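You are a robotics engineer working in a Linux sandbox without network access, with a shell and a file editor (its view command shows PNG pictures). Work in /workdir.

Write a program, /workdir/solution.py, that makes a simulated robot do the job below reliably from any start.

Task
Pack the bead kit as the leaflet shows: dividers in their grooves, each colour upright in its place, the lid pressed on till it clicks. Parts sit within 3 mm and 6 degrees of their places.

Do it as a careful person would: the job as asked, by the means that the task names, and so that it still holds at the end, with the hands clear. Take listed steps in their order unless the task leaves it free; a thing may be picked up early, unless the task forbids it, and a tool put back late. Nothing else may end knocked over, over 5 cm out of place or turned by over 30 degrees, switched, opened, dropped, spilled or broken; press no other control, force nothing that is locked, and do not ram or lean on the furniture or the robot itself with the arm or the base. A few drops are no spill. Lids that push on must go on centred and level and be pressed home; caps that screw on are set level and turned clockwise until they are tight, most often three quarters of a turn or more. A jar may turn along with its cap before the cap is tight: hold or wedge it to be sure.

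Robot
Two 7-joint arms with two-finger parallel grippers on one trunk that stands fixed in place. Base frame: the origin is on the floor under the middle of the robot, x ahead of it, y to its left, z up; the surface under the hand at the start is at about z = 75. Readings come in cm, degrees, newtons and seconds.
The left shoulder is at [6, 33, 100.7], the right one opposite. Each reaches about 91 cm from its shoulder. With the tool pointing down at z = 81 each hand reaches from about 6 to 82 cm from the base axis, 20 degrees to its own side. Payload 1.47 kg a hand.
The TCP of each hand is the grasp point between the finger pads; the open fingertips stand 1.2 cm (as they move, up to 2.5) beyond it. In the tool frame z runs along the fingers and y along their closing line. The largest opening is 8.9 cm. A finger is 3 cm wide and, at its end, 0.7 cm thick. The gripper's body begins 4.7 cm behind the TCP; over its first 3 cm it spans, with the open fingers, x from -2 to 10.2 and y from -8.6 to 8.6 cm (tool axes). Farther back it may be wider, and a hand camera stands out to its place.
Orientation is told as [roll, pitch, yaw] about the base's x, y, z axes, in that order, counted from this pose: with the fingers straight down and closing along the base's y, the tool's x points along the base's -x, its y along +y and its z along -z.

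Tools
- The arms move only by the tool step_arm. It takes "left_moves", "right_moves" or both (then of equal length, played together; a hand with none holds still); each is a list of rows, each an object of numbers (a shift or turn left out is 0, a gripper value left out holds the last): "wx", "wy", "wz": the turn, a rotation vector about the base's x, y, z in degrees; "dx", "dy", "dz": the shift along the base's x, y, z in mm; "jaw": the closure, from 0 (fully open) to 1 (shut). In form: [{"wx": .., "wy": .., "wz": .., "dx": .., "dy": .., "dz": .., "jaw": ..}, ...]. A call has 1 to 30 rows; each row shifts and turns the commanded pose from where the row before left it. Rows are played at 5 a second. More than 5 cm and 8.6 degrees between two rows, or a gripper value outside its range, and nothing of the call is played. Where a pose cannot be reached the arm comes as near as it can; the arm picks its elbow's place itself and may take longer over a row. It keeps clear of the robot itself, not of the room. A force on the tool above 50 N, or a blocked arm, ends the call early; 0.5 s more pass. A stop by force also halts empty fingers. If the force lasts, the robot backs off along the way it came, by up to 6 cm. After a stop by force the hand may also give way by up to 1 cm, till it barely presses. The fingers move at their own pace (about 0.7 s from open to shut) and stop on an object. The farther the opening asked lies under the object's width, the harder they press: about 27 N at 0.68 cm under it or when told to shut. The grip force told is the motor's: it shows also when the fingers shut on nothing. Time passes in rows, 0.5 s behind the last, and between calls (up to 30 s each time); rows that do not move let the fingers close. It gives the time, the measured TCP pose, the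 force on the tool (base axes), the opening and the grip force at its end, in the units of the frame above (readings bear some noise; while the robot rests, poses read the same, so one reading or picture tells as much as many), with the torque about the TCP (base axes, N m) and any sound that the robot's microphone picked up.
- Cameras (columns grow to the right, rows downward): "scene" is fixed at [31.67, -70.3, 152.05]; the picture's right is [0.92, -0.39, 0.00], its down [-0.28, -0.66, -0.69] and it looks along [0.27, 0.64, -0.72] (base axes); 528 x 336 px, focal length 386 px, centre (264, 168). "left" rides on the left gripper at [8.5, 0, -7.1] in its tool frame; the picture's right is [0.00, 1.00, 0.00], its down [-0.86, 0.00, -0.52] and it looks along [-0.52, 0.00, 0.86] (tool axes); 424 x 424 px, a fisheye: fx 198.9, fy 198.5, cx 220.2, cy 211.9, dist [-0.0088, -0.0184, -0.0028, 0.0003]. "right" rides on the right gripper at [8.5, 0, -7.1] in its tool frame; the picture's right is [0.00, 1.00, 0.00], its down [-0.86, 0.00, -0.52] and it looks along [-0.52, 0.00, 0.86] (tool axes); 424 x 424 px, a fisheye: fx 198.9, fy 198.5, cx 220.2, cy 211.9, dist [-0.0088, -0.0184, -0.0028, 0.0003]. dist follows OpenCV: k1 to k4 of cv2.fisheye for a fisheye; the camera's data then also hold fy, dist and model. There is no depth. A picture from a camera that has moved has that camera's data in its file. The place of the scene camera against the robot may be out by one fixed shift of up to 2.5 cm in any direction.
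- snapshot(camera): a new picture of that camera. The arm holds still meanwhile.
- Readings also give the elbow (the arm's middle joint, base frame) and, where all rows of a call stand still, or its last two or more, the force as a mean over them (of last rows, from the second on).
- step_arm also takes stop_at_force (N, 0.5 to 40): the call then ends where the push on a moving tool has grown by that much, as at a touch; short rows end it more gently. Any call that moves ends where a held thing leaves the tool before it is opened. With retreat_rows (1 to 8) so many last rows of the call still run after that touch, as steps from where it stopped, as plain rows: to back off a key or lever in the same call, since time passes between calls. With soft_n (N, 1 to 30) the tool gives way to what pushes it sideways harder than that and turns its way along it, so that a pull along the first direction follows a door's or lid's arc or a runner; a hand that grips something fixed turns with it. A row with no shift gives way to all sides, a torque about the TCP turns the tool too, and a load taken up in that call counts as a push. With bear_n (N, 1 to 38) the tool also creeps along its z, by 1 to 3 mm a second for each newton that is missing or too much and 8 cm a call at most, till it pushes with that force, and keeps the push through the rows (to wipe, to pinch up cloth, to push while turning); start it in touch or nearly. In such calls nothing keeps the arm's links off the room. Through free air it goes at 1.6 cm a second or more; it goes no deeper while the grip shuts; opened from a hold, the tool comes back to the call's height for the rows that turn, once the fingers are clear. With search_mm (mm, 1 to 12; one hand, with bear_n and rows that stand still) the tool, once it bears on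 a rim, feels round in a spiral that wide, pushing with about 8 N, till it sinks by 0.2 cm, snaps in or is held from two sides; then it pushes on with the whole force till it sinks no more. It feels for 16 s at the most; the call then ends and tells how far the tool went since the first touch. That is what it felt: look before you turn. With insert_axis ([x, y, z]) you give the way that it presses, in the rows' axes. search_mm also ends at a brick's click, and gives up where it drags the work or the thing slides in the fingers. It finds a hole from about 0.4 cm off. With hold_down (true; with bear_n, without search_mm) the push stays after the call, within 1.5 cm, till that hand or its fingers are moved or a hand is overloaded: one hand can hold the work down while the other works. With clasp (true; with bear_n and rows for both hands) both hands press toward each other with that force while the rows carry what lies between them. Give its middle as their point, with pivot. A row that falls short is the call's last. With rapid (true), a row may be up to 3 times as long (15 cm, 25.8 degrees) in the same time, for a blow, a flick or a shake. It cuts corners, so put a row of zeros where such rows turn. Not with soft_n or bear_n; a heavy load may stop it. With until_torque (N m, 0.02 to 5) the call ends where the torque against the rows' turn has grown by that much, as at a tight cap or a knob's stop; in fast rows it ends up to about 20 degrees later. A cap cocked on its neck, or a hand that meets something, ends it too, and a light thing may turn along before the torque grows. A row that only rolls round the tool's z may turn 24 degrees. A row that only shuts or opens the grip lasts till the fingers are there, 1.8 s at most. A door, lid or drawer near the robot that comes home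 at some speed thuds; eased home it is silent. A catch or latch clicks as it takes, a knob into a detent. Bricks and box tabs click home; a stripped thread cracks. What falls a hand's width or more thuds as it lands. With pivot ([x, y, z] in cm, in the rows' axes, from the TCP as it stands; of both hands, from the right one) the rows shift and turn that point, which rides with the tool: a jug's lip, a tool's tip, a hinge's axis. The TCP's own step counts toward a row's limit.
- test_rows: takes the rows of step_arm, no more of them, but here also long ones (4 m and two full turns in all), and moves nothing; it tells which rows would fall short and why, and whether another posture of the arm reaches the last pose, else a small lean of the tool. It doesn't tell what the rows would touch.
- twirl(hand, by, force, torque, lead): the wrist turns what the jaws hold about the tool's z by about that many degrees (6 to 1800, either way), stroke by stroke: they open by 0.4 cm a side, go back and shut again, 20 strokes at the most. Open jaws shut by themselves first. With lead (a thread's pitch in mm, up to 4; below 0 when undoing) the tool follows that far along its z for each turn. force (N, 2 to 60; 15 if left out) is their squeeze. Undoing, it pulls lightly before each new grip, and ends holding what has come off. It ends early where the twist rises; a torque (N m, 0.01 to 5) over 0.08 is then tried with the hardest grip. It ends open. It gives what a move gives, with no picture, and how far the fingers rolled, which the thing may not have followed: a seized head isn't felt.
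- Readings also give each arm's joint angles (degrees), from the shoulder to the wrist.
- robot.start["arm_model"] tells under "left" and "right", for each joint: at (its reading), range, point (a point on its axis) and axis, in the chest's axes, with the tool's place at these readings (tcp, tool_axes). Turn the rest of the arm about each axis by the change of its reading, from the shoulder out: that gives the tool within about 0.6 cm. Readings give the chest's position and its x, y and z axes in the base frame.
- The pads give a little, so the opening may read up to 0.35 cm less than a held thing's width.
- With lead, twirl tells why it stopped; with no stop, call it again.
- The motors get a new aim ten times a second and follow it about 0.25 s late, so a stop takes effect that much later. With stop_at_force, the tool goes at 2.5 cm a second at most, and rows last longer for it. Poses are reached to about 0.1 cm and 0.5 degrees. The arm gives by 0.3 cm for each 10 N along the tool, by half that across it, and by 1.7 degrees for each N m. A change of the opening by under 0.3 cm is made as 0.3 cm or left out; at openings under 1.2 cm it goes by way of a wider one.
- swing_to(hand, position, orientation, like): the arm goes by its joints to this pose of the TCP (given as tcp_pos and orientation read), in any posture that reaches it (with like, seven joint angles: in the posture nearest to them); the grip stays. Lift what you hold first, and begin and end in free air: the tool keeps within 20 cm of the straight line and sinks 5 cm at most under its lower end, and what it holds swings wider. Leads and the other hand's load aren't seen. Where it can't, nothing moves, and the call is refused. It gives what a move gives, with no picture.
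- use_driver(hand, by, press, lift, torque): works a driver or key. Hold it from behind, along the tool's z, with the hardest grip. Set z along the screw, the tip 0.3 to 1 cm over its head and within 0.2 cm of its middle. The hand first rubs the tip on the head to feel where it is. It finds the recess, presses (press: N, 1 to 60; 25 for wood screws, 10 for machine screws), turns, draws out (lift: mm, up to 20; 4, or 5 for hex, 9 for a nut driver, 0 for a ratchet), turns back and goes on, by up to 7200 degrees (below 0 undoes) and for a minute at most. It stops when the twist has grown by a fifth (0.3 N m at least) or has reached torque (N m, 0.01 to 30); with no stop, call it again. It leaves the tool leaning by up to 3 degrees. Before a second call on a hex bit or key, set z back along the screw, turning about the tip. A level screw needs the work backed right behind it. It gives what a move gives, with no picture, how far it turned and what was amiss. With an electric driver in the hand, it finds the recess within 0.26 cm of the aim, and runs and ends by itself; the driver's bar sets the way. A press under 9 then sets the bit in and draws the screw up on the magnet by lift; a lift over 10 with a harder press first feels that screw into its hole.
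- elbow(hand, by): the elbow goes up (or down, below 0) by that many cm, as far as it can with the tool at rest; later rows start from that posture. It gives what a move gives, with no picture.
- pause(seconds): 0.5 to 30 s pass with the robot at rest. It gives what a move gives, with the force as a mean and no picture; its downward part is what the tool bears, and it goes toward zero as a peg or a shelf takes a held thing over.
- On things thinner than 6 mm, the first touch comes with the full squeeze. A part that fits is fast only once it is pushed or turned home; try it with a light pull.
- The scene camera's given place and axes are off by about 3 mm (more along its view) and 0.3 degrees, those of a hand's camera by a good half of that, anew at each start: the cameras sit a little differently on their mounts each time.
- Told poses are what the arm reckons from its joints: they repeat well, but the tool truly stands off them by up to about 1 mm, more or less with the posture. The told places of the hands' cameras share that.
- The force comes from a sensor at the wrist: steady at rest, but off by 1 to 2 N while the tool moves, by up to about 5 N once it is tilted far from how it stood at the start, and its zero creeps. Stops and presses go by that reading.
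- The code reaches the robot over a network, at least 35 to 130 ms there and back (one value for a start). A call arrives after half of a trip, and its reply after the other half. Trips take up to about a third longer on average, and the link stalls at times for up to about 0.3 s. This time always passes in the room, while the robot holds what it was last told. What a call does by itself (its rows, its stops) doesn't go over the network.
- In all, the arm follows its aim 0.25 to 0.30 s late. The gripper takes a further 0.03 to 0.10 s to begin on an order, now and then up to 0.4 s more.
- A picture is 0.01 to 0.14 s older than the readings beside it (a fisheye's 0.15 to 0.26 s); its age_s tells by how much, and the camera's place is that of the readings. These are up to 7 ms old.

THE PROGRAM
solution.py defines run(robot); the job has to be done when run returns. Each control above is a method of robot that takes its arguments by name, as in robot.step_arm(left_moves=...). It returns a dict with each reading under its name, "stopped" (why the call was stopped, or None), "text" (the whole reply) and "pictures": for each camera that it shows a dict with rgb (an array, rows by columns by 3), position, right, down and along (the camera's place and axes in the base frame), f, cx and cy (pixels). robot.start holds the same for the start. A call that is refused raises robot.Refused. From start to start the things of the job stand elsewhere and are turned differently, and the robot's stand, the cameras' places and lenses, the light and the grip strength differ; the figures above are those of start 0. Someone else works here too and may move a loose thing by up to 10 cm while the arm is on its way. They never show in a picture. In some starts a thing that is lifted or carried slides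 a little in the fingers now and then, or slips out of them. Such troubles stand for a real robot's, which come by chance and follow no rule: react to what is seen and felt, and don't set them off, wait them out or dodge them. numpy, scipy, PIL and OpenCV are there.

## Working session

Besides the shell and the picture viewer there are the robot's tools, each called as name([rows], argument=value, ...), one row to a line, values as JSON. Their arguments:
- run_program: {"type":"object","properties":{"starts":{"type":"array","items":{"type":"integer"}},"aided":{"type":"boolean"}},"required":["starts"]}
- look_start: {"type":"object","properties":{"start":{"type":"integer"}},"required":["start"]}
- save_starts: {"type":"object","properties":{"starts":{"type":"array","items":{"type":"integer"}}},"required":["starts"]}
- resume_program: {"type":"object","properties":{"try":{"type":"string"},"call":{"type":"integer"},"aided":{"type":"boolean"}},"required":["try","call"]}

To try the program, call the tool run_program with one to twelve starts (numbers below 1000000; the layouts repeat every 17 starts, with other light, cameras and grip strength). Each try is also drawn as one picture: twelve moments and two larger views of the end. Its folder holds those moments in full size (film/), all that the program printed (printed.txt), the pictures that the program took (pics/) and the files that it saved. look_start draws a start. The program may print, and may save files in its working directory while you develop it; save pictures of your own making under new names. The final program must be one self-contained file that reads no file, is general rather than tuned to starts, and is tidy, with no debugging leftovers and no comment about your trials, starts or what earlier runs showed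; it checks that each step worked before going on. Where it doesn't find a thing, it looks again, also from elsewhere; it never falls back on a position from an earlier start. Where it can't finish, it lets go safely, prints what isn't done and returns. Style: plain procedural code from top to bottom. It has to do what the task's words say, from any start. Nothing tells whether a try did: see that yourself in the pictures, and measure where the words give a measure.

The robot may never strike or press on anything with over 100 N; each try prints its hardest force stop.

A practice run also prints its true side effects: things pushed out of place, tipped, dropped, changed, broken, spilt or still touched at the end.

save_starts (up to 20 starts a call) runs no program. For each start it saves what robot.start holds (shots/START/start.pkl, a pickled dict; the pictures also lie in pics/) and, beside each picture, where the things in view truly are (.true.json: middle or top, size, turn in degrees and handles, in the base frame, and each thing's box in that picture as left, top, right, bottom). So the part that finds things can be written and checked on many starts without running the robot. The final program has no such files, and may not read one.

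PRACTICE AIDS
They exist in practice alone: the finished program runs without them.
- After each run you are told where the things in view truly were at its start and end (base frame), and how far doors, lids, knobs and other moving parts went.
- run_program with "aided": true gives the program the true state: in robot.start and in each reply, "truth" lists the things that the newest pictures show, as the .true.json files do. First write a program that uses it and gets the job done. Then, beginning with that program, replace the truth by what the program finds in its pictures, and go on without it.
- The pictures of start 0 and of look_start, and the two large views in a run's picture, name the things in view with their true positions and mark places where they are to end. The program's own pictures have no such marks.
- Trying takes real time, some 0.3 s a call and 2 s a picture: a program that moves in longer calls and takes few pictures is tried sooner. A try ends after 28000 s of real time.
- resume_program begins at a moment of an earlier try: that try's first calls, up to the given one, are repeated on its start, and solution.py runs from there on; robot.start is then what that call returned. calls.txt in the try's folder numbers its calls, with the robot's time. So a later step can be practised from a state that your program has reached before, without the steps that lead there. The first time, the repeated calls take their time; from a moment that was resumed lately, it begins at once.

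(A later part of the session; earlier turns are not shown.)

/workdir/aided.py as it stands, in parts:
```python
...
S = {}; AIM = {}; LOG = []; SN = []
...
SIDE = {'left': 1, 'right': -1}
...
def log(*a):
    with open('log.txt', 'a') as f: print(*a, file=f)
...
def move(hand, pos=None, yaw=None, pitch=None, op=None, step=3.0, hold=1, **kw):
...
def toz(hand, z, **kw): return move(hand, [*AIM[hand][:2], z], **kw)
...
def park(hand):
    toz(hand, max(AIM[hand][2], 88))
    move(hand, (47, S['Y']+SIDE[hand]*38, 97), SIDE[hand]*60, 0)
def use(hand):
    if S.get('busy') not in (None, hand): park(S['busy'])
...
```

```bash
cd /workdir; R=$(ls -d runs/* | tail -1); L=$R/log.txt; n=$(grep -n "lying pre" $L | head -1 | cut -d: -f1); sed -n "$((n-1)),$((n+42))p" $L | grep -v "  snap" | cut -c1-215 | sed 's/stopped in row//; s/the force on the tool changed.*/TOUCH/'; echo ...; tail -26 $L | cut -c1-300 | sed 's/stopped in row//; s/the force on the tool changed by as much as was/TOUCH/'; awk '/ l \[/{match($0,/el \[[^]]*\]/); split(substr($0,RSTART+4,RLENGTH-5),a,","); if(a[2]>m)m=a[2]} END{print "max left elbow y",m}' $L
```

```text
223.1 >[55.1, 29.3, 83.0, 0.0, 0.0, 91.0] l [55.1, 29.22, 82.89] [-0.1, 0.0, 91.3] F [-0.1, -0.1, -0.3] op 5.05 0.1 el [18.6, 29.99, 127.5] j7 -88.7  
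225.8 >[55.1, 29.3, 78.4, 0.0, 0.0, 91.0] l [55.08, 29.24, 78.34] [-0.1, 0.0, 91.3] F [0.1, -0.2, -0.2] op 5.05 0.0 el [20.99, 29.28, 126.09] j7 -90.4  
227.2 grip 0 l [55.09, 29.24, 78.35] [-0.2, 0.0, 91.2] F [0.2, -0.2, 0.0] op 3.13 27.8 el [20.99, 29.28, 126.09] j7 -90.4  
229.2 >[55.1, 29.3, 86.0, 0.0, 0.0, 91.0] l [55.08, 29.27, 85.98] [-0.2, 0.0, 91.3] F [-0.1, -0.2, -0.4] op 3.13 27.8 el [17.09, 30.6, 128.19] j7 -87.5  
     truth pony bead pack [55.1, 29.4, 84.2] -179.0 90
234.6 >[49.5, 7.0, 86.0, 0.0, 0.0, 270.0] l [49.56, 6.93, 85.93] [-0.1, 0.2, -90.0] F [0.0, -0.1, -0.6] op 3.13 28.0 el [15.12, 23.8, 127.5] j7 114.3  
236.2 >[49.5, 7.0, 81.0, 0.0, 0.0, 270.0] l [49.54, 6.99, 80.93] [-0.1, 0.1, -90.1] F [0.0, -0.3, -0.5] op 3.13 28.1 el [16.5, 21.52, 126.1] j7 110.6  
238.2 >[49.5, 7.0, 79.2, 0.0, 0.0, 270.0] l [49.58, 6.91, 79.54] [-0.1, 0.1, -90.1] F [0.1, -0.2, -0.3] op 3.13 28.1 el [16.98, 20.92, 125.59] j7 109.9  7 (left hand): TOUCH
239.3 grip 4.6 l [49.58, 6.91, 79.54] [-0.1, 0.1, -90.1] F [0.1, -0.3, -0.1] op 4.61 0.1 el [16.98, 20.92, 125.59] j7 109.9  
241.1 >[49.6, 6.9, 86.0, -0.1, 0.1, 269.9] l [49.56, 6.95, 85.96] [-0.1, 0.1, -90.1] F [0.1, -0.1, -0.3] op 4.61 0.1 el [15.01, 23.62, 127.53] j7 113.6  
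242.1 >[49.6, 6.9, 86.0, -0.1, 0.1, 269.9] l [49.57, 6.94, 85.94] [-0.1, 0.1, -90.1] F [0.1, -0.1, -0.5] op 4.61 0.1 el [15.01, 23.62, 127.53] j7 113.6  
250.4 >[53.5, 7.3, 90.0, 0.0, 0.0, 4.1] l [53.29, 7.24, 90.03] [0.0, -0.1, 3.9] F [0.0, -0.1, -0.4] op 5.51 0.2 el [18.09, 27.2, 127.31] j7 -146.2  
     truth pony bead pack [49.6, 6.8, 77.8] 0.0 90
252.4 >[49.6, 6.8, 86.0, 0.0, 0.0, 49.1] l [49.4, 6.82, 86.04] [-0.1, 0.1, 48.9] F [0.2, -0.1, -0.2] op 5.51 0.1 el [16.69, 26.79, 127.8] j7 -99.7  
254.5 >[49.6, 3.5, 84.1, 0.0, -25.0, 90.0] l [49.43, 3.41, 84.12] [-0.1, -25.0, 89.8] F [-0.2, -0.1, -0.3] op 4.99 0.0 el [19.6, 18.7, 122.99] j7 -41.8  
257.4 >[49.6, 5.6, 79.6, 0.0, -25.0, 90.0] l [49.45, 5.48, 79.65] [0.0, -25.0, 89.8] F [0.1, 0.1, -0.3] op 4.99 0.0 el [20.51, 18.59, 122.39] j7 -41.2  
258.8 grip 0 l [49.45, 5.46, 79.66] [-0.1, -25.0, 89.7] F [0.1, 0.2, 0.0] op 3.13 28.0 el [20.4, 18.61, 122.41] j7 -41.2  
260.4 >[49.6, 5.6, 85.0, 0.0, -25.0, 90.0] l [49.42, 5.5, 85.03] [-0.1, -25.0, 89.7] F [0.2, 0.0, -0.6] op 3.13 27.4 el [19.09, 20.01, 124.12] j7 -42.8  
     truth pony bead pack [49.4, 6.8, 83.1] 0.0 90
263.2 >[49.6, 8.8, 85.0, 0.0, 52.0, 90.0] l [49.47, 8.65, 85.05] [-0.3, 52.1, 89.7] F [-0.4, 0.1, -0.8] op 3.13 27.7 el [18.4, 31.0, 127.68] j7 -134.5  
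     truth pony bead pack [49.5, 7.1, 83.3] 11.0 13
264.7 >[49.6, 8.8, 81.0, 0.0, 52.0, 90.0] l [49.43, 8.62, 81.05] [-0.3, 52.0, 89.7] F [-0.5, 0.2, -0.7] op 3.13 28.2 el [21.0, 30.2, 126.31] j7 -140.5  
266.7 >[49.6, 8.8, 78.5, 0.0, 52.0, 90.0] l [49.47, 8.73, 79.69] [-0.3, 52.0, 89.7] F [-1.2, 1.1, 0.8] op 3.13 28.1 el [21.89, 30.1, 125.71] j7 -142.4  7 (left hand): TOUCH
     truth pony bead pack [49.5, 7.2, 78.0] 11.0 13
267.9 grip 5 l [49.47, 8.73, 79.69] [-0.3, 52.0, 89.7] F [-0.5, 0.0, -0.6] op 5.05 0.0 el [21.89, 30.1, 125.71] j7 -142.4  
     truth pony bead pack [49.5, 7.5, 77.7] 11.0 0
269.8 >[49.5, 10.3, 85.9, -0.3, 52.0, 89.7] l [49.38, 10.31, 85.97] [-0.3, 52.0, 89.7] F [-0.5, 0.1, -0.6] op 5.05 0.0 el [17.52, 31.2, 128.11] j7 -133.9  
272.0 >[49.5, 10.3, 88.0, -0.3, 0.0, 89.7] l [49.41, 10.32, 88.06] [-0.3, -0.1, 89.8] F [0.0, 0.0, -0.1] op 5.05 0.1 el [14.89, 28.41, 128.7] j7 -62.2  
273.0 >[49.5, 10.3, 88.0, -0.3, 0.0, 89.7] l [49.41, 10.33, 88.06] [-0.3, 0.0, 89.8] F [0.0, 0.0, -0.1] op 5.05 0.0 el [14.89, 28.41, 128.7] j7 -62.3  
275.9 >[53.6, 7.1, 90.0, 0.0, 0.0, 4.0] l [53.48, 7.05, 90.03] [-0.2, 0.0, 3.9] F [-0.2, 0.0, -0.1] op 5.51 0.1 el [18.61, 27.69, 127.11] j7 -145.0  
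277.4 >[49.5, 7.5, 84.2, 0.0, 0.0, -15.4] l [49.37, 7.51, 84.29] [-0.2, -0.2, -15.5] F [0.0, -0.2, -0.3] op 4.84 0.1 el [18.02, 28.0, 127.49] j7 -161.4  
279.7 >[49.5, 7.5, 80.8, 0.0, 0.0, -15.4] l [49.4, 7.55, 80.79] [-0.2, -0.1, -15.4] F [0.0, -0.2, -0.1] op 4.84 0.0 el [19.49, 27.1, 126.6] j7 -161.2  
281.1 grip 0 l [49.39, 7.55, 80.81] [-0.2, -0.1, -15.4] F [-0.1, 0.0, 0.0] op 3.19 27.7 el [19.49, 27.1, 126.6] j7 -161.2  
...
432.6 >[54.0, -10.0, 86.0, 0.0, 0.0, -90.0] r [53.98, -9.96, 85.93] [0.2, 0.0, -89.8] F [0.4, 0.3, -0.9] op 1.19 28.0 el [14.91, -17.72, 124.59] j7 -84.4  
433.8 >[54.0, -10.0, 85.0, 0.0, 0.0, -90.0] r [53.95, -9.97, 84.92] [0.2, -0.1, -89.8] F [0.6, 0.6, -0.5] op 1.19 27.7 el [15.2, -17.41, 124.29] j7 -84.9  
  snap 108 lid over
     truth bead kit lid [53.9, -9.9, 82.3] -90.0 0
436.6 >[54.0, -10.0, 82.0, 0.0, 0.0, -90.0] r [54.02, -10.01, 83.19] [0.2, 0.0, -89.8] F [0.5, 0.2, 0.7] op 1.19 28.5 el [15.7, -16.9, 123.78] j7 -85.9  11 (right hand): the force on the tool changed by as mu 
  snap 109 lid on
     truth bead kit lid [54.0, -10.0, 80.5] -90.0 0
437.9 grip 3 r [54.02, -10.01, 83.19] [0.2, 0.0, -89.8] F [0.7, 0.5, 0.3] op 2.99 0.0 el [15.7, -16.9, 123.78] j7 -85.9  
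439.3 >[54.0, -10.0, 85.7, 0.2, 0.0, -89.8] r [53.96, -9.99, 85.67] [0.1, 0.0, -89.8] F [0.5, 0.4, 0.2] op 2.99 0.0 el [15.11, -17.89, 124.69] j7 -84.0  
440.7 grip 0 r [53.96, -9.97, 85.67] [0.1, 0.0, -89.8] F [1.1, 0.5, 0.1] op 0.0 22.5 el [15.11, -17.89, 124.69] j7 -84.0  
  snap 110 lid free
442.4 >[54.0, -10.0, 83.5, 0.2, 0.0, -89.8] r [53.99, -9.97, 84.77] [0.1, 0.0, -89.8] F [0.9, 0.1, 0.9] op 0.0 22.1 el [15.4, -17.69, 124.39] j7 -84.4  5 (right hand): the force on the tool changed by as muc 
444.8 >[54.0, -10.0, 84.8, 0.1, 0.0, -89.8] r [54.04, -9.96, 84.75] [0.2, 0.0, -89.9] F [-2.7, -1.1, 10.3] op 0.0 22.4 el [15.4, -17.69, 124.39] j7 -84.4  
{'name': 'bead kit lid', 'centre': [54.1, -10.0, 80.5], 'size': [25.8, 11.1, 3.6], 'yaw': -90.0, 'tilt': 0, 'foot_top_z': [78.7, 82.3]}
447.1 >[54.0, -10.0, 84.8, 0.2, 0.0, -89.9] r [54.09, -9.95, 84.75] [0.3, 0.1, -89.9] F [-5.2, -1.9, 19.3] op 0.0 21.7 el [15.51, -17.69, 124.41] j7 -84.4  
{'name': 'bead kit lid', 'centre': [54.1, -10.0, 80.5], 'size': [25.8, 11.1, 3.6], 'yaw': -90.0, 'tilt': 0, 'foot_top_z': [78.7, 82.3]}
449.5 >[54.1, -10.0, 84.8, 0.3, 0.1, -89.9] r [54.07, -9.97, 84.63] [0.2, 0.1, -89.9] F [-11.6, -4.1, 30.1] op 0.0 21.9 el [15.6, -17.6, 124.31] j7 -84.5  ['heard: snap']
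{'name': 'bead kit lid', 'centre': [54.1, -10.0, 80.4], 'size': [25.8, 11.1, 3.6], 'yaw': -90.0, 'tilt': 0, 'foot_top_z': [78.6, 82.2]}
451.9 >[54.1, -10.0, 84.6, 0.2, 0.1, -89.9] r [54.07, -9.96, 84.63] [0.2, 0.1, -89.9] F [-14.1, -5.0, 37.5] op 0.0 22.6 el [15.59, -17.69, 124.29] j7 -84.4  
{'name': 'bead kit lid', 'centre': [54.1, -10.0, 80.4], 'size': [25.8, 11.1, 3.6], 'yaw': -90.0, 'tilt': 0, 'foot_top_z': [78.6, 82.2]}
453.9 >[54.1, -10.0, 90.0, 0.2, 0.1, -89.9] r [53.97, -9.95, 88.07] [0.2, 0.1, -89.9] F [0.9, 0.2, 0.4] op 0.0 22.3 el [14.71, -19.3, 125.59] j7 -81.4  
  snap 111 lid done
     truth long divider [54.1, -10.0, 77.6] -90.0 0
455.1 >[54.1, -10.0, 90.0, 0.2, 0.1, -89.9] r [53.98, -9.96, 88.06] [0.2, 0.1, -89.9] F [0.9, 0.5, 0.3] op 0.0 21.7 el [14.71, -19.3, 125.59] j7 -81.4  
458.7 >[47.0, -48.0, 97.0, 0.0, 0.0, -60.0] r [46.89, -48.1, 95.04] [0.0, -0.1, -59.9] F [0.8, 0.6, 0.5] op 0.0 21.8 el [5.4, -44.11, 128.3] j7 -121.2  
  snap 112 end
max left elbow y  34.29
```

View /workdir/runs/006_start1/film.png

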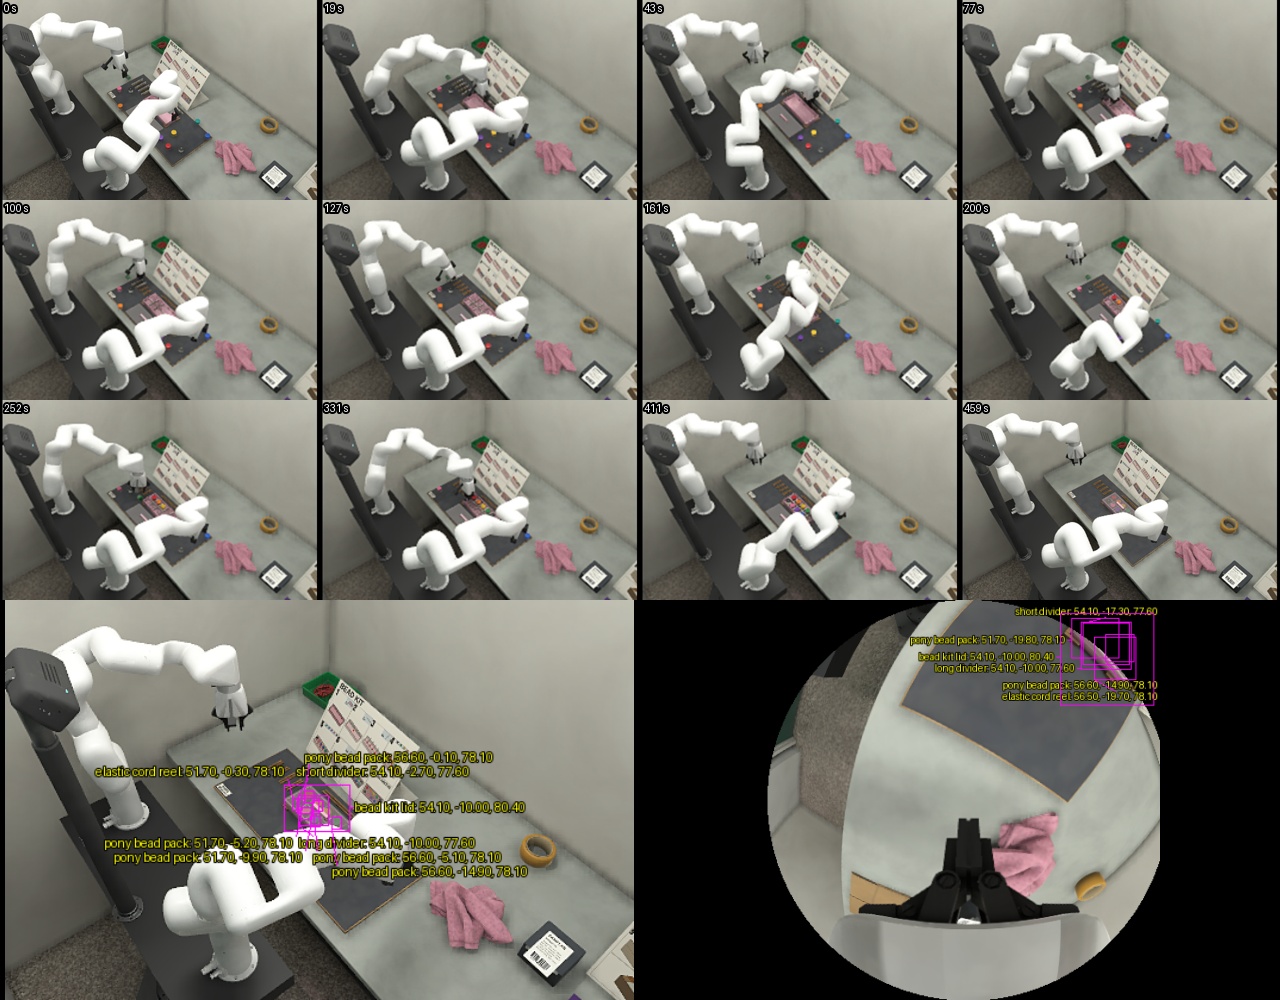

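```bash
cd /workdir; R=$(ls -d runs/* | tail -1); L=$R/log.txt; grep -B1 -A7 "pack over" $L | head -45 | grep -v "  snap" | cut -c1-150; grep -A6 "short over" $L | grep -v "  snap" | tail -8| cut -c1-200
```

```text
157.4 >[56.4, -0.2, 85.5, 0.0, 0.0, 0.0] r [56.53, -0.17, 85.37] [-0.1, 0.1, -0.2] F [0.3, 0.2, 0.0] op 3.19 27.8 el [29.98, -32.22, 118.31] j7 -122.2
     truth pony bead pack [56.5, -0.2, 82.4] -1.0 0
158.9 >[56.4, -0.2, 83.0, 0.0, 0.0, 0.0] r [56.55, -0.17, 82.94] [-0.1, 0.1, -0.2] F [0.1, 0.3, 0.2] op 3.19 28.1 el [30.89, -32.52, 116.99] j7 -120.5
160.8 >[56.4, -0.2, 80.8, 0.0, 0.0, 0.0] r [56.58, -0.16, 81.55] [0.0, 0.1, -0.2] F [-0.1, -0.1, 0.8] op 3.19 27.8 el [31.33, -32.51, 116.41] j7 -119.
162.0 grip 3.55 r [56.59, -0.2, 81.54] [-0.1, 0.1, -0.2] F [0.4, -1.5, 0.3] op 3.51 0.1 el [31.33, -32.51, 116.41] j7 -119.9  
163.8 >[56.6, -0.2, 86.0, 0.0, 0.1, -0.2] r [56.53, -0.18, 85.97] [0.0, 0.1, -0.2] F [0.0, 0.4, -0.1] op 3.57 0.0 el [30.3, -32.79, 117.79] j7 -121.1 
     truth pony bead pack [56.5, -0.2, 78.1] -1.0 0
--
182.0 >[56.4, -5.1, 85.5, 0.0, 0.0, 0.0] l [56.51, -5.15, 85.33] [-0.3, -0.3, -0.2] F [-0.3, -0.2, -0.5] op 3.16 27.8 el [24.2, 20.51, 120.71] j7 -141
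     truth pony bead pack [56.5, -5.1, 82.4] -76.0 0
183.4 >[56.4, -5.1, 83.0, 0.0, 0.0, 0.0] l [56.52, -5.16, 82.88] [0.0, 0.1, -0.2] F [0.2, -0.2, -0.4] op 3.16 27.6 el [24.89, 20.09, 119.8] j7 -140.9 
185.8 >[56.4, -5.1, 80.8, 0.0, 0.0, 0.0] l [56.57, -5.17, 81.04] [0.0, 0.1, -0.2] F [-0.1, -0.1, 0.3] op 3.16 27.8 el [25.09, 19.49, 119.19] j7 -141.6
187.0 grip 3.55 l [56.56, -5.17, 81.04] [0.0, 0.1, -0.2] F [-0.1, -0.2, -0.1] op 3.51 0.0 el [25.09, 19.49, 119.19] j7 -141.6  
188.8 >[56.6, -5.2, 86.0, 0.0, 0.1, -0.2] l [56.59, -5.18, 85.95] [0.0, 0.1, -0.2] F [0.0, -0.1, -0.3] op 3.51 0.1 el [24.2, 20.29, 120.58] j7 -141.6 
     truth pony bead pack [56.5, -5.3, 78.1] -76.0 0
--
205.5 >[56.4, -10.0, 85.5, 0.0, 0.0, 0.0] r [56.48, -9.94, 85.49] [0.0, 0.0, -0.2] F [0.1, 0.2, 0.1] op 3.19 27.8 el [27.6, -39.2, 120.2] j7 -126.8  
     truth pony bead pack [56.5, -10.0, 82.4] 21.0 0
207.0 >[56.4, -10.0, 83.0, 0.0, 0.0, 0.0] r [56.5, -9.99, 83.09] [0.0, 0.0, -0.2] F [0.2, 0.5, 0.1] op 3.19 27.9 el [28.2, -39.01, 119.61] j7 -126.2  
209.4 >[56.4, -10.0, 80.8, 0.0, 0.0, 0.0] r [56.53, -9.97, 81.19] [0.0, 0.0, -0.2] F [0.2, 0.2, 0.9] op 3.19 27.7 el [28.91, -39.09, 118.8] j7 -125.1 
210.6 grip 3.55 r [56.52, -9.97, 81.19] [0.0, 0.0, -0.2] F [0.1, 0.5, 0.6] op 3.57 0.0 el [28.91, -39.09, 118.8] j7 -125.1  
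212.4 >[56.5, -10.0, 86.0, 0.0, 0.0, -0.2] r [56.53, -10.02, 85.99] [0.1, 0.0, -0.2] F [0.0, 0.7, 0.3] op 3.57 0.0 el [27.39, -39.31, 120.32] j7 -127.
     truth pony bead pack [56.5, -10.0, 78.1] 21.0 0
--
285.3 >[56.4, -14.9, 85.5, 0.0, 0.0, 0.0] l [56.37, -14.93, 85.55] [-0.3, 0.2, 0.0] F [-0.2, 0.0, -0.2] op 3.19 28.4 el [26.7, 15.59, 113.2] j7 -132.7
     truth pony bead pack [56.5, -14.9, 82.4] 27.0 0
286.7 >[56.4, -14.9, 83.0, 0.0, 0.0, 0.0] l [56.37, -14.89, 83.04] [-0.3, 0.2, 0.0] F [-0.2, -0.2, -0.3] op 3.19 27.9 el [26.89, 15.61, 112.69] j7 -13
289.2 >[56.4, -14.9, 80.8, 0.0, 0.0, 0.0] l [56.42, -14.93, 81.2] [-0.3, 0.2, 0.0] F [0.0, 0.0, 0.5] op 3.19 28.5 el [27.09, 15.41, 112.1] j7 -132.4 s
290.3 grip 3.55 l [56.42, -14.92, 81.19] [-0.2, 0.2, 0.0] F [0.0, 0.0, -0.1] op 3.57 0.1 el [27.09, 15.41, 112.1] j7 -132.4  
292.3 >[56.4, -14.9, 86.0, -0.3, 0.2, 0.0] l [56.38, -14.99, 86.02] [-0.3, 0.2, 0.0] F [0.0, -0.1, 0.0] op 3.57 0.0 el [26.69, 15.6, 113.19] j7 -132.6
     truth pony bead pack [56.5, -15.0, 78.1] 27.0 0
--
308.9 >[56.4, -19.8, 85.5, 0.0, 0.0, 0.0] r [56.41, -19.79, 85.34] [0.0, -0.3, 0.3] F [-0.1, 0.4, -0.1] op 3.16 27.6 el [23.92, -44.31, 121.59] j7 -13
     truth elastic cord reel [56.4, -19.8, 82.4] -118.0 0
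310.4 >[56.4, -19.8, 83.0, 0.0, 0.0, 0.0] r [56.4, -19.77, 82.88] [-0.1, -0.3, 0.3] F [0.1, 0.5, 0.0] op 3.16 28.0 el [24.7, -44.31, 120.9] j7 -134.3 
312.3 >[56.4, -19.8, 80.8, 0.0, 0.0, 0.0] r [56.43, -19.75, 81.53] [-0.1, -0.3, 0.3] F [-0.2, 0.2, 0.5] op 3.16 27.9 el [25.31, -44.39, 120.4] j7 -133
117.4 >[54.1, -12.4, 86.0, 0.1, -0.1, 0.0] l [53.96, -12.37, 86.0] [0.1, -0.1, 0.0] F [0.1, -0.3, -0.1] op 1.48 0.0 el [25.11, 18.01, 118.01] j7 -131.7  
     truth short divider [54.0, -12.5, 77.6] 0.0 0
--
     truth short divider [53.9, -17.3, 80.9] 0.0 0
136.5 >[50.9, -17.4, 80.0, 0.0, -20.0, 0.0] l [50.72, -17.29, 80.11] [-0.1, -19.9, -0.1] F [0.0, -0.3, 0.6] op 0.23 24.4 el [22.29, 15.62, 118.5] j7 -105.8 stopped in row 13 (left hand): the force on 
137.7 grip 1.5 l [50.72, -17.28, 80.1] [-0.1, -19.9, -0.1] F [0.0, -0.2, 0.3] op 1.48 0.1 el [22.29, 15.62, 118.5] j7 -105.8  
139.2 >[50.7, -17.3, 86.0, -0.1, -19.9, -0.1] l [50.7, -17.28, 85.95] [-0.1, -19.9, -0.1] F [-0.1, -0.2, -0.1] op 1.48 0.0 el [21.3, 17.0, 120.6] j7 -109.0  
     truth short divider [54.0, -17.3, 77.6] 0.0 0
```

```bash
cd /workdir
python3 - <<'EOF'
s=open('aided.py').read()
s=s.replace("""    toz(hand, max(AIM[hand][2], 88))
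    move(hand, (47""","""    toz(hand, max(AIM[hand][2], 88))
    if AIM[hand][2] > 99: move(hand, (47, S['Y']+SIDE[hand]*36, 99))
    move(hand, (47""")
open('aided.py','w').write(s)
EOF
cp aided.py solution.py
```

```text
(no output)
```

run_program(starts=[0,4,5,8,11,14,15], aided=true)

```text
start 0: the program ran to its end; ended at 437 s after 340 calls; force stops 0; side effects: none; picture: runs/007_start0/film.png
truly, at the start (base frame, cm): long divider middle [73.5, -10.0, 77.2], turned -90.0 degrees; short divider middle [67.0, 8.5, 77.2], turned 0.0 degrees; short divider middle [67.0, 12.5, 77.2], turned 0.0 degrees; short divider middle [67.0, 16.5, 77.2], turned 0.0 degrees; short divider middle [67.0, 20.5, 77.2], turned 0.0 degrees; pony bead pack middle [50.7, -33.2, 77.7], turned 13.0 degrees; pony bead pack middle [56.4, 25.3, 77.7], turned 141.0 degrees; pony bead pack middle [73.8, -25.7, 77.7], turned 146.0 degrees; pony bead pack middle [64.9, 27.6, 76.5], turned 128.0 degrees; elastic cord reel middle [52.5, -40.6, 77.7], turned 134.0 degrees; elastic cord reel middle [56.1, 13.7, 77.7], turned -167.0 degrees; pony bead pack middle [45.9, 20.1, 77.7], turned -163.0 degrees; pony bead pack middle [48.9, -26.4, 77.7], turned -17.0 degrees; pony bead pack middle [59.4, -32.9, 77.7], turned -128.0 degrees; pony bead pack middle [71.2, -33.1, 77.7], turned -84.0 degrees; bead kit lid middle [50.8, -10.0, 78.0], turned -90.0 degrees
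truly, at the end (base frame, cm): long divider middle [73.5, -10.0, 77.2], turned -90.0 degrees; short divider middle [67.0, 8.5, 77.2], turned 0.0 degrees; short divider middle [67.0, 12.5, 77.2], turned 0.0 degrees; short divider middle [64.1, -12.3, 77.6], turned 0.0 degrees; short divider middle [64.1, -17.2, 77.6], turned 0.0 degrees; pony bead pack middle [66.1, -0.8, 78.1], turned 28.0 degrees; pony bead pack middle [66.7, -4.9, 78.1], turned 110.0 degrees; pony bead pack middle [66.6, -9.9, 78.1], turned 155.0 degrees; pony bead pack middle [66.7, -14.9, 78.1], turned 95.0 degrees; elastic cord reel middle [66.7, -19.6, 78.1], turned 158.0 degrees; elastic cord reel middle [61.7, -0.1, 78.1], turned -162.0 degrees; pony bead pack middle [61.6, -4.9, 78.1], turned -160.0 degrees; pony bead pack middle [61.8, -9.9, 78.1], turned -11.0 degrees; pony bead pack middle [61.8, -14.9, 78.1], turned -113.0 degrees; pony bead pack middle [61.6, -19.7, 78.1], turned -70.0 degrees; bead kit lid middle [64.1, -9.9, 80.4], turned -90.0 degrees

start 4: the program ran to its end; ended at 530 s after 393 calls; force stops 0; side effects: none; picture: runs/007_start4/film.png
truly, at the start (base frame, cm): long divider middle [58.5, -10.0, 77.2], turned -90.0 degrees; short divider middle [52.0, 8.5, 77.2], turned 0.0 degrees; short divider middle [52.0, 12.5, 77.2], turned 0.0 degrees; short divider middle [52.0, 16.5, 77.2], turned 0.0 degrees; short divider middle [52.0, 20.5, 77.2], turned 0.0 degrees; pony bead pack middle [32.6, -35.7, 77.7], turned -39.0 degrees; pony bead pack middle [47.0, 28.2, 76.5], turned -28.0 degrees; pony bead pack middle [56.3, -27.0, 77.7], turned -80.0 degrees; pony bead pack middle [43.1, 8.8, 77.7], turned 150.0 degrees; elastic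 cord reel middle [37.5, -41.8, 77.7], turned 15.0 degrees; elastic cord reel middle [64.8, 22.8, 76.6], turned 92.0 degrees; pony bead pack middle [36.0, 13.5, 77.7], turned 28.0 degrees; pony bead pack middle [48.0, -29.2, 77.7], turned -32.0 degrees; pony bead pack middle [40.1, -50.1, 76.6], turned -4.0 degrees; pony bead pack middle [64.1, -39.2, 76.5], turned 45.0 degrees; bead kit lid middle [35.8, -10.0, 78.0], turned -90.0 degrees
truly, at the end (base frame, cm): long divider middle [49.1, -9.9, 77.6], turned -90.0 degrees; short divider middle [49.1, -2.6, 77.6], turned 0.0 degrees; short divider middle [49.1, -7.4, 77.6], turned 0.0 degrees; short divider middle [49.1, -12.4, 77.6], turned 0.0 degrees; short divider middle [49.1, -17.2, 77.6], turned 0.0 degrees; pony bead pack middle [51.5, -0.2, 78.1], turned -17.0 degrees; pony bead pack middle [51.5, -5.1, 78.1], turned -35.0 degrees; pony bead pack middle [51.6, -9.9, 78.1], turned -71.0 degrees; pony bead pack middle [51.6, -14.7, 78.1], turned 169.0 degrees; elastic cord reel middle [51.6, -19.7, 78.1], turned 46.0 degrees; elastic cord reel middle [46.6, -0.2, 78.1], turned -35.0 degrees; pony bead pack middle [46.7, -5.0, 78.1], turned 46.0 degrees; pony bead pack middle [46.7, -10.0, 78.1], turned -26.0 degrees; pony bead pack middle [46.8, -14.9, 78.1], turned 109.0 degrees; pony bead pack middle [46.8, -19.7, 78.1], turned 66.0 degrees; bead kit lid middle [49.1, -9.9, 80.4], turned -90.0 degrees

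start 5: the program ran to its end; ended at 493 s after 349 calls; force stops 0; side effects: none; picture: runs/007_start5/film.png
truly, at the start (base frame, cm): long divider middle [68.5, 10.0, 77.2], turned -90.0 degrees; short divider middle [62.0, 28.5, 77.2], turned 0.0 degrees; short divider middle [62.0, 32.5, 77.2], turned 0.0 degrees; short divider middle [62.0, 36.5, 77.2], turned 0.0 degrees; short divider middle [62.0, 40.5, 77.2], turned 0.0 degrees; pony bead pack middle [39.8, -9.3, 77.7], turned 61.0 degrees; pony bead pack middle [40.8, 26.4, 77.7], turned -139.0 degrees; pony bead pack middle [59.3, -6.4, 77.7], turned 155.0 degrees; pony bead pack middle [70.6, 43.2, 77.7], turned 104.0 degrees; elastic cord reel middle [73.2, -20.9, 77.0], turned 116.0 degrees; elastic cord reel middle [43.1, 32.8, 77.7], turned -32.0 degrees; pony bead pack middle [51.0, 48.0, 76.5], turned 117.0 degrees; pony bead pack middle [46.5, -7.2, 77.7], turned 134.0 degrees; pony bead pack middle [46.7, -22.4, 77.7], turned 165.0 degrees; pony bead pack middle [69.1, -14.4, 77.7], turned 38.0 degrees; bead kit lid middle [45.8, 10.0, 78.0], turned -90.0 degrees
truly, at the end (base frame, cm): long divider middle [59.1, 9.9, 77.6], turned -90.0 degrees; short divider middle [59.1, 17.3, 77.6], turned 0.0 degrees; short divider middle [59.1, 12.4, 77.6], turned 0.0 degrees; short divider middle [59.1, 7.5, 77.6], turned 0.0 degrees; short divider middle [59.1, 2.6, 77.6], turned 0.0 degrees; pony bead pack middle [61.6, 19.8, 78.1], turned 57.0 degrees; pony bead pack middle [61.6, 14.9, 78.1], turned -145.0 degrees; pony bead pack middle [61.6, 10.0, 78.1], turned 144.0 degrees; pony bead pack middle [61.6, 5.0, 78.1], turned 80.0 degrees; elastic cord reel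 middle [61.5, 0.1, 78.1], turned 34.0 degrees; elastic cord reel middle [56.6, 19.7, 78.1], turned -47.0 degrees; pony bead pack middle [56.7, 14.9, 78.1], turned 88.0 degrees; pony bead pack middle [56.8, 9.9, 78.1], turned 117.0 degrees; pony bead pack middle [56.6, 4.9, 78.1], turned 166.0 degrees; pony bead pack middle [56.6, 0.1, 78.1], turned 35.0 degrees; bead kit lid middle [59.1, 10.0, 80.4], turned -90.0 degrees

start 8: the program ran to its end; ended at 614 s after 438 calls; force stops 0; side effects: none; picture: runs/007_start8/film.png
truly, at the start (base frame, cm): long divider middle [68.5, 5.0, 77.2], turned -90.0 degrees; short divider middle [62.0, 23.5, 77.2], turned 0.0 degrees; short divider middle [62.0, 27.5, 77.2], turned 0.0 degrees; short divider middle [62.0, 31.5, 77.2], turned 0.0 degrees; short divider middle [62.0, 35.5, 77.2], turned 0.0 degrees; pony bead pack middle [67.4, -30.0, 77.7], turned -136.0 degrees; pony bead pack middle [58.0, 44.8, 76.6], turned 2.0 degrees; pony bead pack middle [63.8, -15.4, 77.7], turned 169.0 degrees; pony bead pack middle [49.7, 44.7, 76.6], turned 177.0 degrees; elastic cord reel middle [48.0, -19.2, 77.7], turned -93.0 degrees; elastic cord reel middle [45.9, 29.4, 77.7], turned -56.0 degrees; pony bead pack middle [35.9, 20.7, 76.6], turned 95.0 degrees; pony bead pack middle [56.5, -14.1, 77.7], turned 171.0 degrees; pony bead pack middle [59.0, -22.3, 77.7], turned -74.0 degrees; pony bead pack middle [67.3, -22.0, 77.7], turned 96.0 degrees; bead kit lid middle [45.8, 5.0, 78.0], turned -90.0 degrees
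truly, at the end (base frame, cm): long divider middle [59.1, 4.9, 77.6], turned -90.0 degrees; short divider middle [59.1, 12.3, 77.6], turned 0.0 degrees; short divider middle [62.0, 27.5, 77.2], turned 0.0 degrees; short divider middle [59.1, 2.5, 77.6], turned 0.0 degrees; short divider middle [62.0, 35.5, 77.2], turned 0.0 degrees; pony bead pack middle [61.4, 14.7, 78.1], turned -98.0 degrees; pony bead pack middle [61.6, 9.8, 78.1], turned 122.0 degrees; pony bead pack middle [61.4, 5.0, 78.1], turned 168.0 degrees; pony bead pack middle [61.6, -0.1, 78.1], turned 53.0 degrees; elastic cord reel middle [61.5, -4.7, 78.1], turned -98.0 degrees; elastic cord reel middle [56.6, 14.7, 78.1], turned -65.0 degrees; pony bead pack middle [56.7, 9.7, 78.1], turned -150.0 degrees; pony bead pack middle [56.6, 5.0, 78.1], turned 167.0 degrees; pony bead pack middle [56.7, 0.0, 78.1], turned -71.0 degrees; pony bead pack middle [56.7, -4.8, 78.1], turned 101.0 degrees; bead kit lid middle [59.1, 4.9, 80.4], turned -90.0 degrees

start 11: the program ran to its end; ended at 222 s after 161 calls; force stops 0; side effects: none; picture: runs/007_start11/film.png
truly, at the start (base frame, cm): long divider middle [73.5, 10.0, 77.2], turned -90.0 degrees; short divider middle [67.0, 28.5, 77.2], turned 0.0 degrees; short divider middle [67.0, 32.5, 77.2], turned 0.0 degrees; short divider middle [67.0, 36.5, 77.2], turned 0.0 degrees; short divider middle [67.0, 40.5, 77.2], turned 0.0 degrees; pony bead pack middle [75.7, -21.5, 77.7], turned 9.0 degrees; pony bead pack middle [62.2, 45.9, 77.7], turned -127.0 degrees; pony bead pack middle [50.3, -8.7, 77.7], turned 17.0 degrees; pony bead pack middle [45.7, 28.2, 77.7], turned -128.0 degrees; elastic cord reel middle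 [59.1, -23.5, 77.7], turned 123.0 degrees; elastic cord reel middle [57.0, 40.1, 77.7], turned 163.0 degrees; pony bead pack middle [75.8, 43.1, 77.7], turned 68.0 degrees; pony bead pack middle [62.2, -8.4, 77.7], turned 28.0 degrees; pony bead pack middle [48.4, -19.0, 77.7], turned 174.0 degrees; pony bead pack middle [75.2, -11.2, 77.7], turned 90.0 degrees; bead kit lid middle [47.4, 9.9, 78.0], turned -88.0 degrees
truly, at the end (base frame, cm): long divider middle [64.0, 10.0, 77.6], turned -90.0 degrees; short divider middle [64.0, 17.3, 77.6], turned 0.0 degrees; short divider middle [64.0, 12.4, 77.6], turned 0.0 degrees; short divider middle [64.0, 7.5, 77.6], turned 0.0 degrees; short divider middle [64.0, 2.6, 77.6], turned 0.0 degrees; pony bead pack middle [75.7, -21.5, 77.7], turned 9.0 degrees; pony bead pack middle [62.2, 45.9, 77.7], turned -127.0 degrees; pony bead pack middle [50.3, -8.7, 77.7], turned 17.0 degrees; pony bead pack middle [45.7, 28.2, 77.7], turned -128.0 degrees; elastic cord reel middle [59.1, -23.5, 77.7], turned 122.0 degrees; elastic cord reel middle [57.0, 40.1, 77.7], turned 163.0 degrees; pony bead pack middle [75.8, 43.1, 77.7], turned 68.0 degrees; pony bead pack middle [62.2, -8.4, 77.7], turned 28.0 degrees; pony bead pack middle [48.4, -19.0, 77.7], turned 174.0 degrees; pony bead pack middle [75.2, -11.2, 77.7], turned 90.0 degrees; bead kit lid middle [47.4, 9.9, 78.0], turned -88.0 degrees

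start 14: the program ran to its end; ended at 502 s after 369 calls; force stops 0; side effects: none; picture: runs/007_start14/film.png
truly, at the start (base frame, cm): long divider middle [63.5, -5.0, 77.2], turned -90.0 degrees; short divider middle [57.0, 13.5, 77.2], turned 0.0 degrees; short divider middle [57.0, 17.5, 77.2], turned 0.0 degrees; short divider middle [57.0, 21.5, 77.2], turned 0.0 degrees; short divider middle [57.0, 25.5, 77.2], turned 0.0 degrees; pony bead pack middle [49.6, -36.3, 77.7], turned 159.0 degrees; pony bead pack middle [31.2, 26.1, 76.6], turned 92.0 degrees; pony bead pack middle [54.3, -21.8, 77.7], turned -164.0 degrees; pony bead pack middle [40.2, 14.3, 77.7], turned 18.0 degrees; elastic cord reel middle [59.5, -38.0, 77.7], turned -87.0 degrees; elastic cord reel middle [48.2, 32.7, 77.0], turned -58.0 degrees; pony bead pack middle [42.4, 23.4, 77.7], turned 173.0 degrees; pony bead pack middle [43.8, -21.4, 77.7], turned -146.0 degrees; pony bead pack middle [42.0, -31.6, 77.7], turned -127.0 degrees; pony bead pack middle [62.5, -32.5, 77.7], turned 88.0 degrees; bead kit lid middle [40.8, -5.0, 78.0], turned -90.0 degrees
truly, at the end (base frame, cm): long divider middle [54.1, -4.9, 77.6], turned -90.0 degrees; short divider middle [54.1, 2.4, 77.6], turned 0.0 degrees; short divider middle [54.1, -2.5, 77.6], turned 0.0 degrees; short divider middle [54.1, -7.4, 77.6], turned 0.0 degrees; short divider middle [54.1, -12.3, 77.6], turned 0.0 degrees; pony bead pack middle [56.6, 4.8, 78.1], turned 178.0 degrees; pony bead pack middle [56.5, 0.0, 78.1], turned -115.0 degrees; pony bead pack middle [56.6, -4.9, 78.1], turned -162.0 degrees; pony bead pack middle [56.5, -9.9, 78.1], turned 32.0 degrees; elastic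 cord reel middle [56.5, -14.7, 78.1], turned -70.0 degrees; elastic cord reel middle [51.6, 4.8, 78.1], turned -49.0 degrees; pony bead pack middle [51.6, -0.1, 78.1], turned 173.0 degrees; pony bead pack middle [51.7, -5.1, 78.1], turned -147.0 degrees; pony bead pack middle [51.7, -14.7, 78.1], turned 101.0 degrees; bead kit lid middle [54.1, -4.9, 80.4], turned -90.0 degrees; pink t-shirt middle [67.5, -58.8, 77.6], its own corners (two of the hem, then the upper outer ends) [[62.0, -61.1, 75.6], [64.6, -56.4, 75.2], [68.4, -62.1, 75.1], [67.4, -44.2, 75.7]], the middle of its top edge [71.5, -54.9, 75.2], 20% lying open

start 15: the program ran to its end; ended at 456 s after 346 calls; force stops 0; side effects: none; picture: runs/007_start15/film.png
truly, at the start (base frame, cm): long divider middle [68.5, 0.0, 77.2], turned -90.0 degrees; short divider middle [62.0, 18.5, 77.2], turned 0.0 degrees; short divider middle [62.0, 22.5, 77.2], turned 0.0 degrees; short divider middle [62.0, 26.5, 77.2], turned 0.0 degrees; short divider middle [62.0, 30.5, 77.2], turned 0.0 degrees; pony bead pack middle [43.5, -24.7, 77.7], turned 130.0 degrees; pony bead pack middle [37.8, 26.3, 77.0], turned 66.0 degrees; pony bead pack middle [62.7, -15.9, 77.7], turned -172.0 degrees; pony bead pack middle [58.6, 37.7, 76.5], turned 79.0 degrees; elastic cord reel middle [59.9, -23.5, 77.7], turned -72.0 degrees; elastic cord reel middle [37.8, 17.3, 77.0], turned -140.0 degrees; pony bead pack middle [48.8, 19.5, 77.7], turned 38.0 degrees; pony bead pack middle [42.8, -19.0, 77.7], turned 17.0 degrees; pony bead pack middle [54.6, -34.3, 77.7], turned 45.0 degrees; pony bead pack middle [74.0, -26.2, 76.5], turned 106.0 degrees; bead kit lid middle [45.8, 0.0, 78.0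], turned -90.0 degrees
truly, at the end (base frame, cm): long divider middle [59.1, -0.1, 77.6], turned -90.0 degrees; short divider middle [59.1, 7.2, 77.6], turned 0.0 degrees; short divider middle [59.1, 2.3, 77.6], turned 0.0 degrees; short divider middle [59.1, -2.6, 77.6], turned 0.0 degrees; short divider middle [59.1, -7.5, 77.6], turned 0.0 degrees; pony bead pack middle [61.5, 9.6, 78.1], turned 171.0 degrees; pony bead pack middle [61.6, 4.7, 78.1], turned 145.0 degrees; pony bead pack middle [61.5, -0.2, 78.1], turned -173.0 degrees; pony bead pack middle [61.5, -5.1, 78.1], turned 58.0 degrees; elastic cord reel middle [61.6, -10.0, 78.1], turned -67.0 degrees; elastic cord reel middle [56.6, 9.7, 78.1], turned -61.0 degrees; pony bead pack middle [56.6, 4.7, 78.1], turned 41.0 degrees; pony bead pack middle [56.7, -0.2, 78.1], turned 11.0 degrees; pony bead pack middle [56.6, -5.2, 78.1], turned 60.0 degrees; pony bead pack middle [56.7, -9.8, 78.1], turned 116.0 degrees; bead kit lid middle [59.1, -0.1, 80.4], turned -90.0 degrees
```

```bash
cd /workdir; cat > tmp/lg.sh <<'EOF'
#!/bin/bash
sed 's/stopped in row [0-9]* ([a-z]* hand)://; s/the force on the tool changed by as m[a-z ]*/TOUCH/; s/el \[[^]]*\] j7 [-0-9.]*//' | cut -c1-${1:-200}
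EOF
chmod +x tmp/lg.sh; L=runs/007_start0/log.txt; n=$(grep -n "long pre" $L | head -1 | cut -d: -f1); sed -n "$((n-1)),$((n+40))p" $L | tmp/lg.sh 260; for s in 0 4 5 8 11 14 15; do echo $s; grep -o "stopped in row.*" runs/007_start$s/log.txt | grep -v "force on the tool changed" | cut -c1-200; grep -o "\['.*" runs/007_start$s/log.txt | grep -v "'pony'\|'name'" | sort | uniq -c | cut -c1-200;  grep "MOVED\|MISSED" runs/007_start$s/log.txt; done
```

```text
42.4 >[73.5, -10.0, 82.5, 0.0, 0.0, -90.0] r [72.18, -10.29, 82.52] [0.1, 0.0, -77.0] F [0.0, 0.2, -0.3] op 1.82 0.1   
  snap 18 long pre
{'name': 'long divider', 'centre': [73.5, -10.0, 77.2], 'size': [24.4, 0.2, 2.0], 'yaw': -90.0, 'tilt': 0, 'foot_top_z': [76.2, 78.2]}
44.1 >[73.5, -10.0, 79.7, 0.0, 0.0, -90.0] r [72.25, -10.3, 80.77] [0.2, 0.0, -77.0] F [-0.3, 0.2, 0.6] op 1.82 0.0   TOUCH
45.3 grip 0 r [72.24, -10.3, 80.76] [0.2, 0.0, -77.0] F [-0.2, 0.4, -0.3] op 0.0 22.1   
  snap 19 long gripped
47.1 >[72.2, -10.3, 85.0, 0.2, 0.0, -77.0] r [72.19, -10.28, 84.99] [0.2, 0.0, -77.0] F [-0.2, 0.2, -0.2] op 0.0 21.8   
  snap 20 long held
48.9 >[64.0, -10.0, 85.0, 0.2, 0.0, -77.0] r [63.91, -9.97, 85.07] [0.2, 0.0, -76.9] F [-0.1, 0.3, -0.4] op 0.0 22.2   
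50.1 >[64.0, -10.0, 83.4, 0.2, 0.0, -77.0] r [63.94, -10.0, 83.39] [0.1, 0.0, -77.0] F [-0.3, 0.2, 0.1] op 0.0 21.5   
  snap 21 long over
53.3 >[64.0, -10.0, 79.9, 0.2, 0.0, -77.0] r [63.96, -9.98, 79.94] [0.1, 0.0, -77.0] F [-0.3, 0.2, -0.1] op 0.0 21.8   
54.4 grip 1.8 r [63.96, -9.98, 79.95] [0.1, 0.0, -77.0] F [-0.3, 0.4, -0.2] op 1.82 0.0   
56.2 >[64.0, -10.0, 86.0, 0.2, 0.0, -77.0] r [63.95, -10.01, 86.02] [0.2, 0.0, -76.9] F [-0.2, 0.4, -0.3] op 1.82 0.0   
  snap 22 long done
57.2 >[64.0, -10.0, 88.0, 0.2, 0.0, -77.0] r [63.96, -9.98, 88.08] [0.2, 0.0, -77.0] F [-0.2, 0.5, 0.0] op 1.82 0.1   
61.0 >[47.0, -48.0, 97.0, 0.0, 0.0, -60.0] r [47.03, -47.98, 96.99] [0.3, 0.1, -60.1] F [-0.2, 0.6, -0.1] op 1.82 0.0   
63.7 >[67.0, 8.5, 87.0, 0.0, 0.0, 0.0] l [64.71, 7.92, 88.65] [-0.1, 0.1, 135.2] F [0.0, 0.4, 0.0] op 1.75 0.1   
  snap 23 short look
65.3 >[67.0, 8.5, 82.5, 0.0, 0.0, 0.0] l [64.71, 7.96, 84.15] [-0.1, 0.2, 135.3] F [-0.2, 0.4, 0.3] op 1.75 0.0   
  snap 24 short pre
67.2 >[67.0, 8.5, 79.8, 0.0, 0.0, 0.0] l [64.74, 7.97, 81.44] [-0.1, 0.2, 135.3] F [-0.1, 0.5, 0.3] op 1.75 0.0   
68.4 grip 0 l [64.73, 7.97, 81.44] [-0.1, 0.2, 135.3] F [-0.1, 0.5, 0.2] op 0.0 22.5   
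  snap 25 short gripped
70.4 >[67.0, 8.5, 85.0, 0.0, 0.0, 0.0] l [64.73, 7.99, 86.72] [-0.1, 0.2, 135.3] F [-0.5, 0.3, 0.1] op 0.0 22.3   
72.4 >[64.0, -2.7, 85.0, 0.0, 0.0, 0.0] l [61.74, -3.19, 86.69] [-0.1, 0.2, 135.3] F [0.0, 0.5, 0.3] op 0.0 21.9   
73.5 >[64.0, -2.7, 83.7, 0.0, 0.0, 0.0] l [61.71, -3.17, 85.4] [-0.1, 0.2, 135.3] F [0.0, 0.3, 0.4] op 0.0 22.2   
  snap 26 short over
76.7 >[64.0, -2.7, 80.2, 0.0, 0.0, 0.0] l [61.7, -3.2, 81.93] [-0.1, 0.2, 135.3] F [0.2, 0.6, 0.5] op 0.0 21.7   
77.9 grip 1.5 l [61.7, -3.2, 81.93] [-0.1, 0.2, 135.3] F [0.1, 0.5, 0.5] op 1.49 0.2   
79.5 >[64.0, -2.7, 86.0, 0.0, 0.0, 0.0] l [61.72, -3.19, 87.72] [-0.1, 0.2, 135.3] F [0.0, 0.3, 0.1] op 1.49 0.2   
  snap 27 short done
81.5 >[67.0, 12.5, 87.0, 0.0, 0.0, 0.0] l [64.7, 12.04, 88.78] [-0.1, 0.2, 135.3] F [-0.2, 0.4, 0.5] op 1.82 0.1   
  snap 28 short look
83.1 >[63.9, 12.5, 82.3, 0.0, -20.0, 0.0] l [61.55, 11.95, 84.12] [-14.5, 14.2, 133.4] F [0.2, 0.4, 0.4] op 1.82 0.0   
  snap 29 short pre
84.9 >[63.9, 12.5, 79.8, 0.0, -20.0, 0.0] l [61.58, 11.91, 81.62] [-14.5, 14.2, 133.4] F [0.0, 0.6, 0.5] op 1.82 0.0   
86.1 grip 0 l [61.58, 11.91, 81.62] [-14.5, 14.2, 133.4] F [0.1, 0.5, 0.5] op 0.0 21.7   
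  snap 30 short gripped
87.9 >[63.9, 12.5, 84.8, 0.0, -20.0, 0.0] l [61.55, 11.95, 86.61] [-14.5, 14.2, 133.4] F [-0.1, 0.4, 0.0] op 0.0 21.6   
90.9 >[60.9, -7.6, 84.8, 0.0, -20.0, 0.0] l [58.59, -8.05, 86.54] [-14.5, 14.1, 133.3] F [0.0, 0.5, 0.2] op 0.0 21.9   
92.0 >[60.9, -7.6, 83.5, 0.0, -20.0, 0.0] l [58.57, -8.06, 85.26] [-14.5, 14.2, 133.4] F [0.1, 0.7, 0.2] op 0.0 21.6   
0
      1 ['heard: snap']
4
      1 ['heard: snap']
MOVED
5
      1 ['heard: snap']
MOVED
8
stopped in row 5 (left hand): the held thing left the tool; the comman 
stopped in row 7 (left hand): the held thing left the tool; the comman 
      1 ['heard: snap']
11
MISSED
MISSED
MISSED
MISSED
MISSED
MISSED
14
      1 ['heard: snap']
MOVED
15
      1 ['heard: snap']
```

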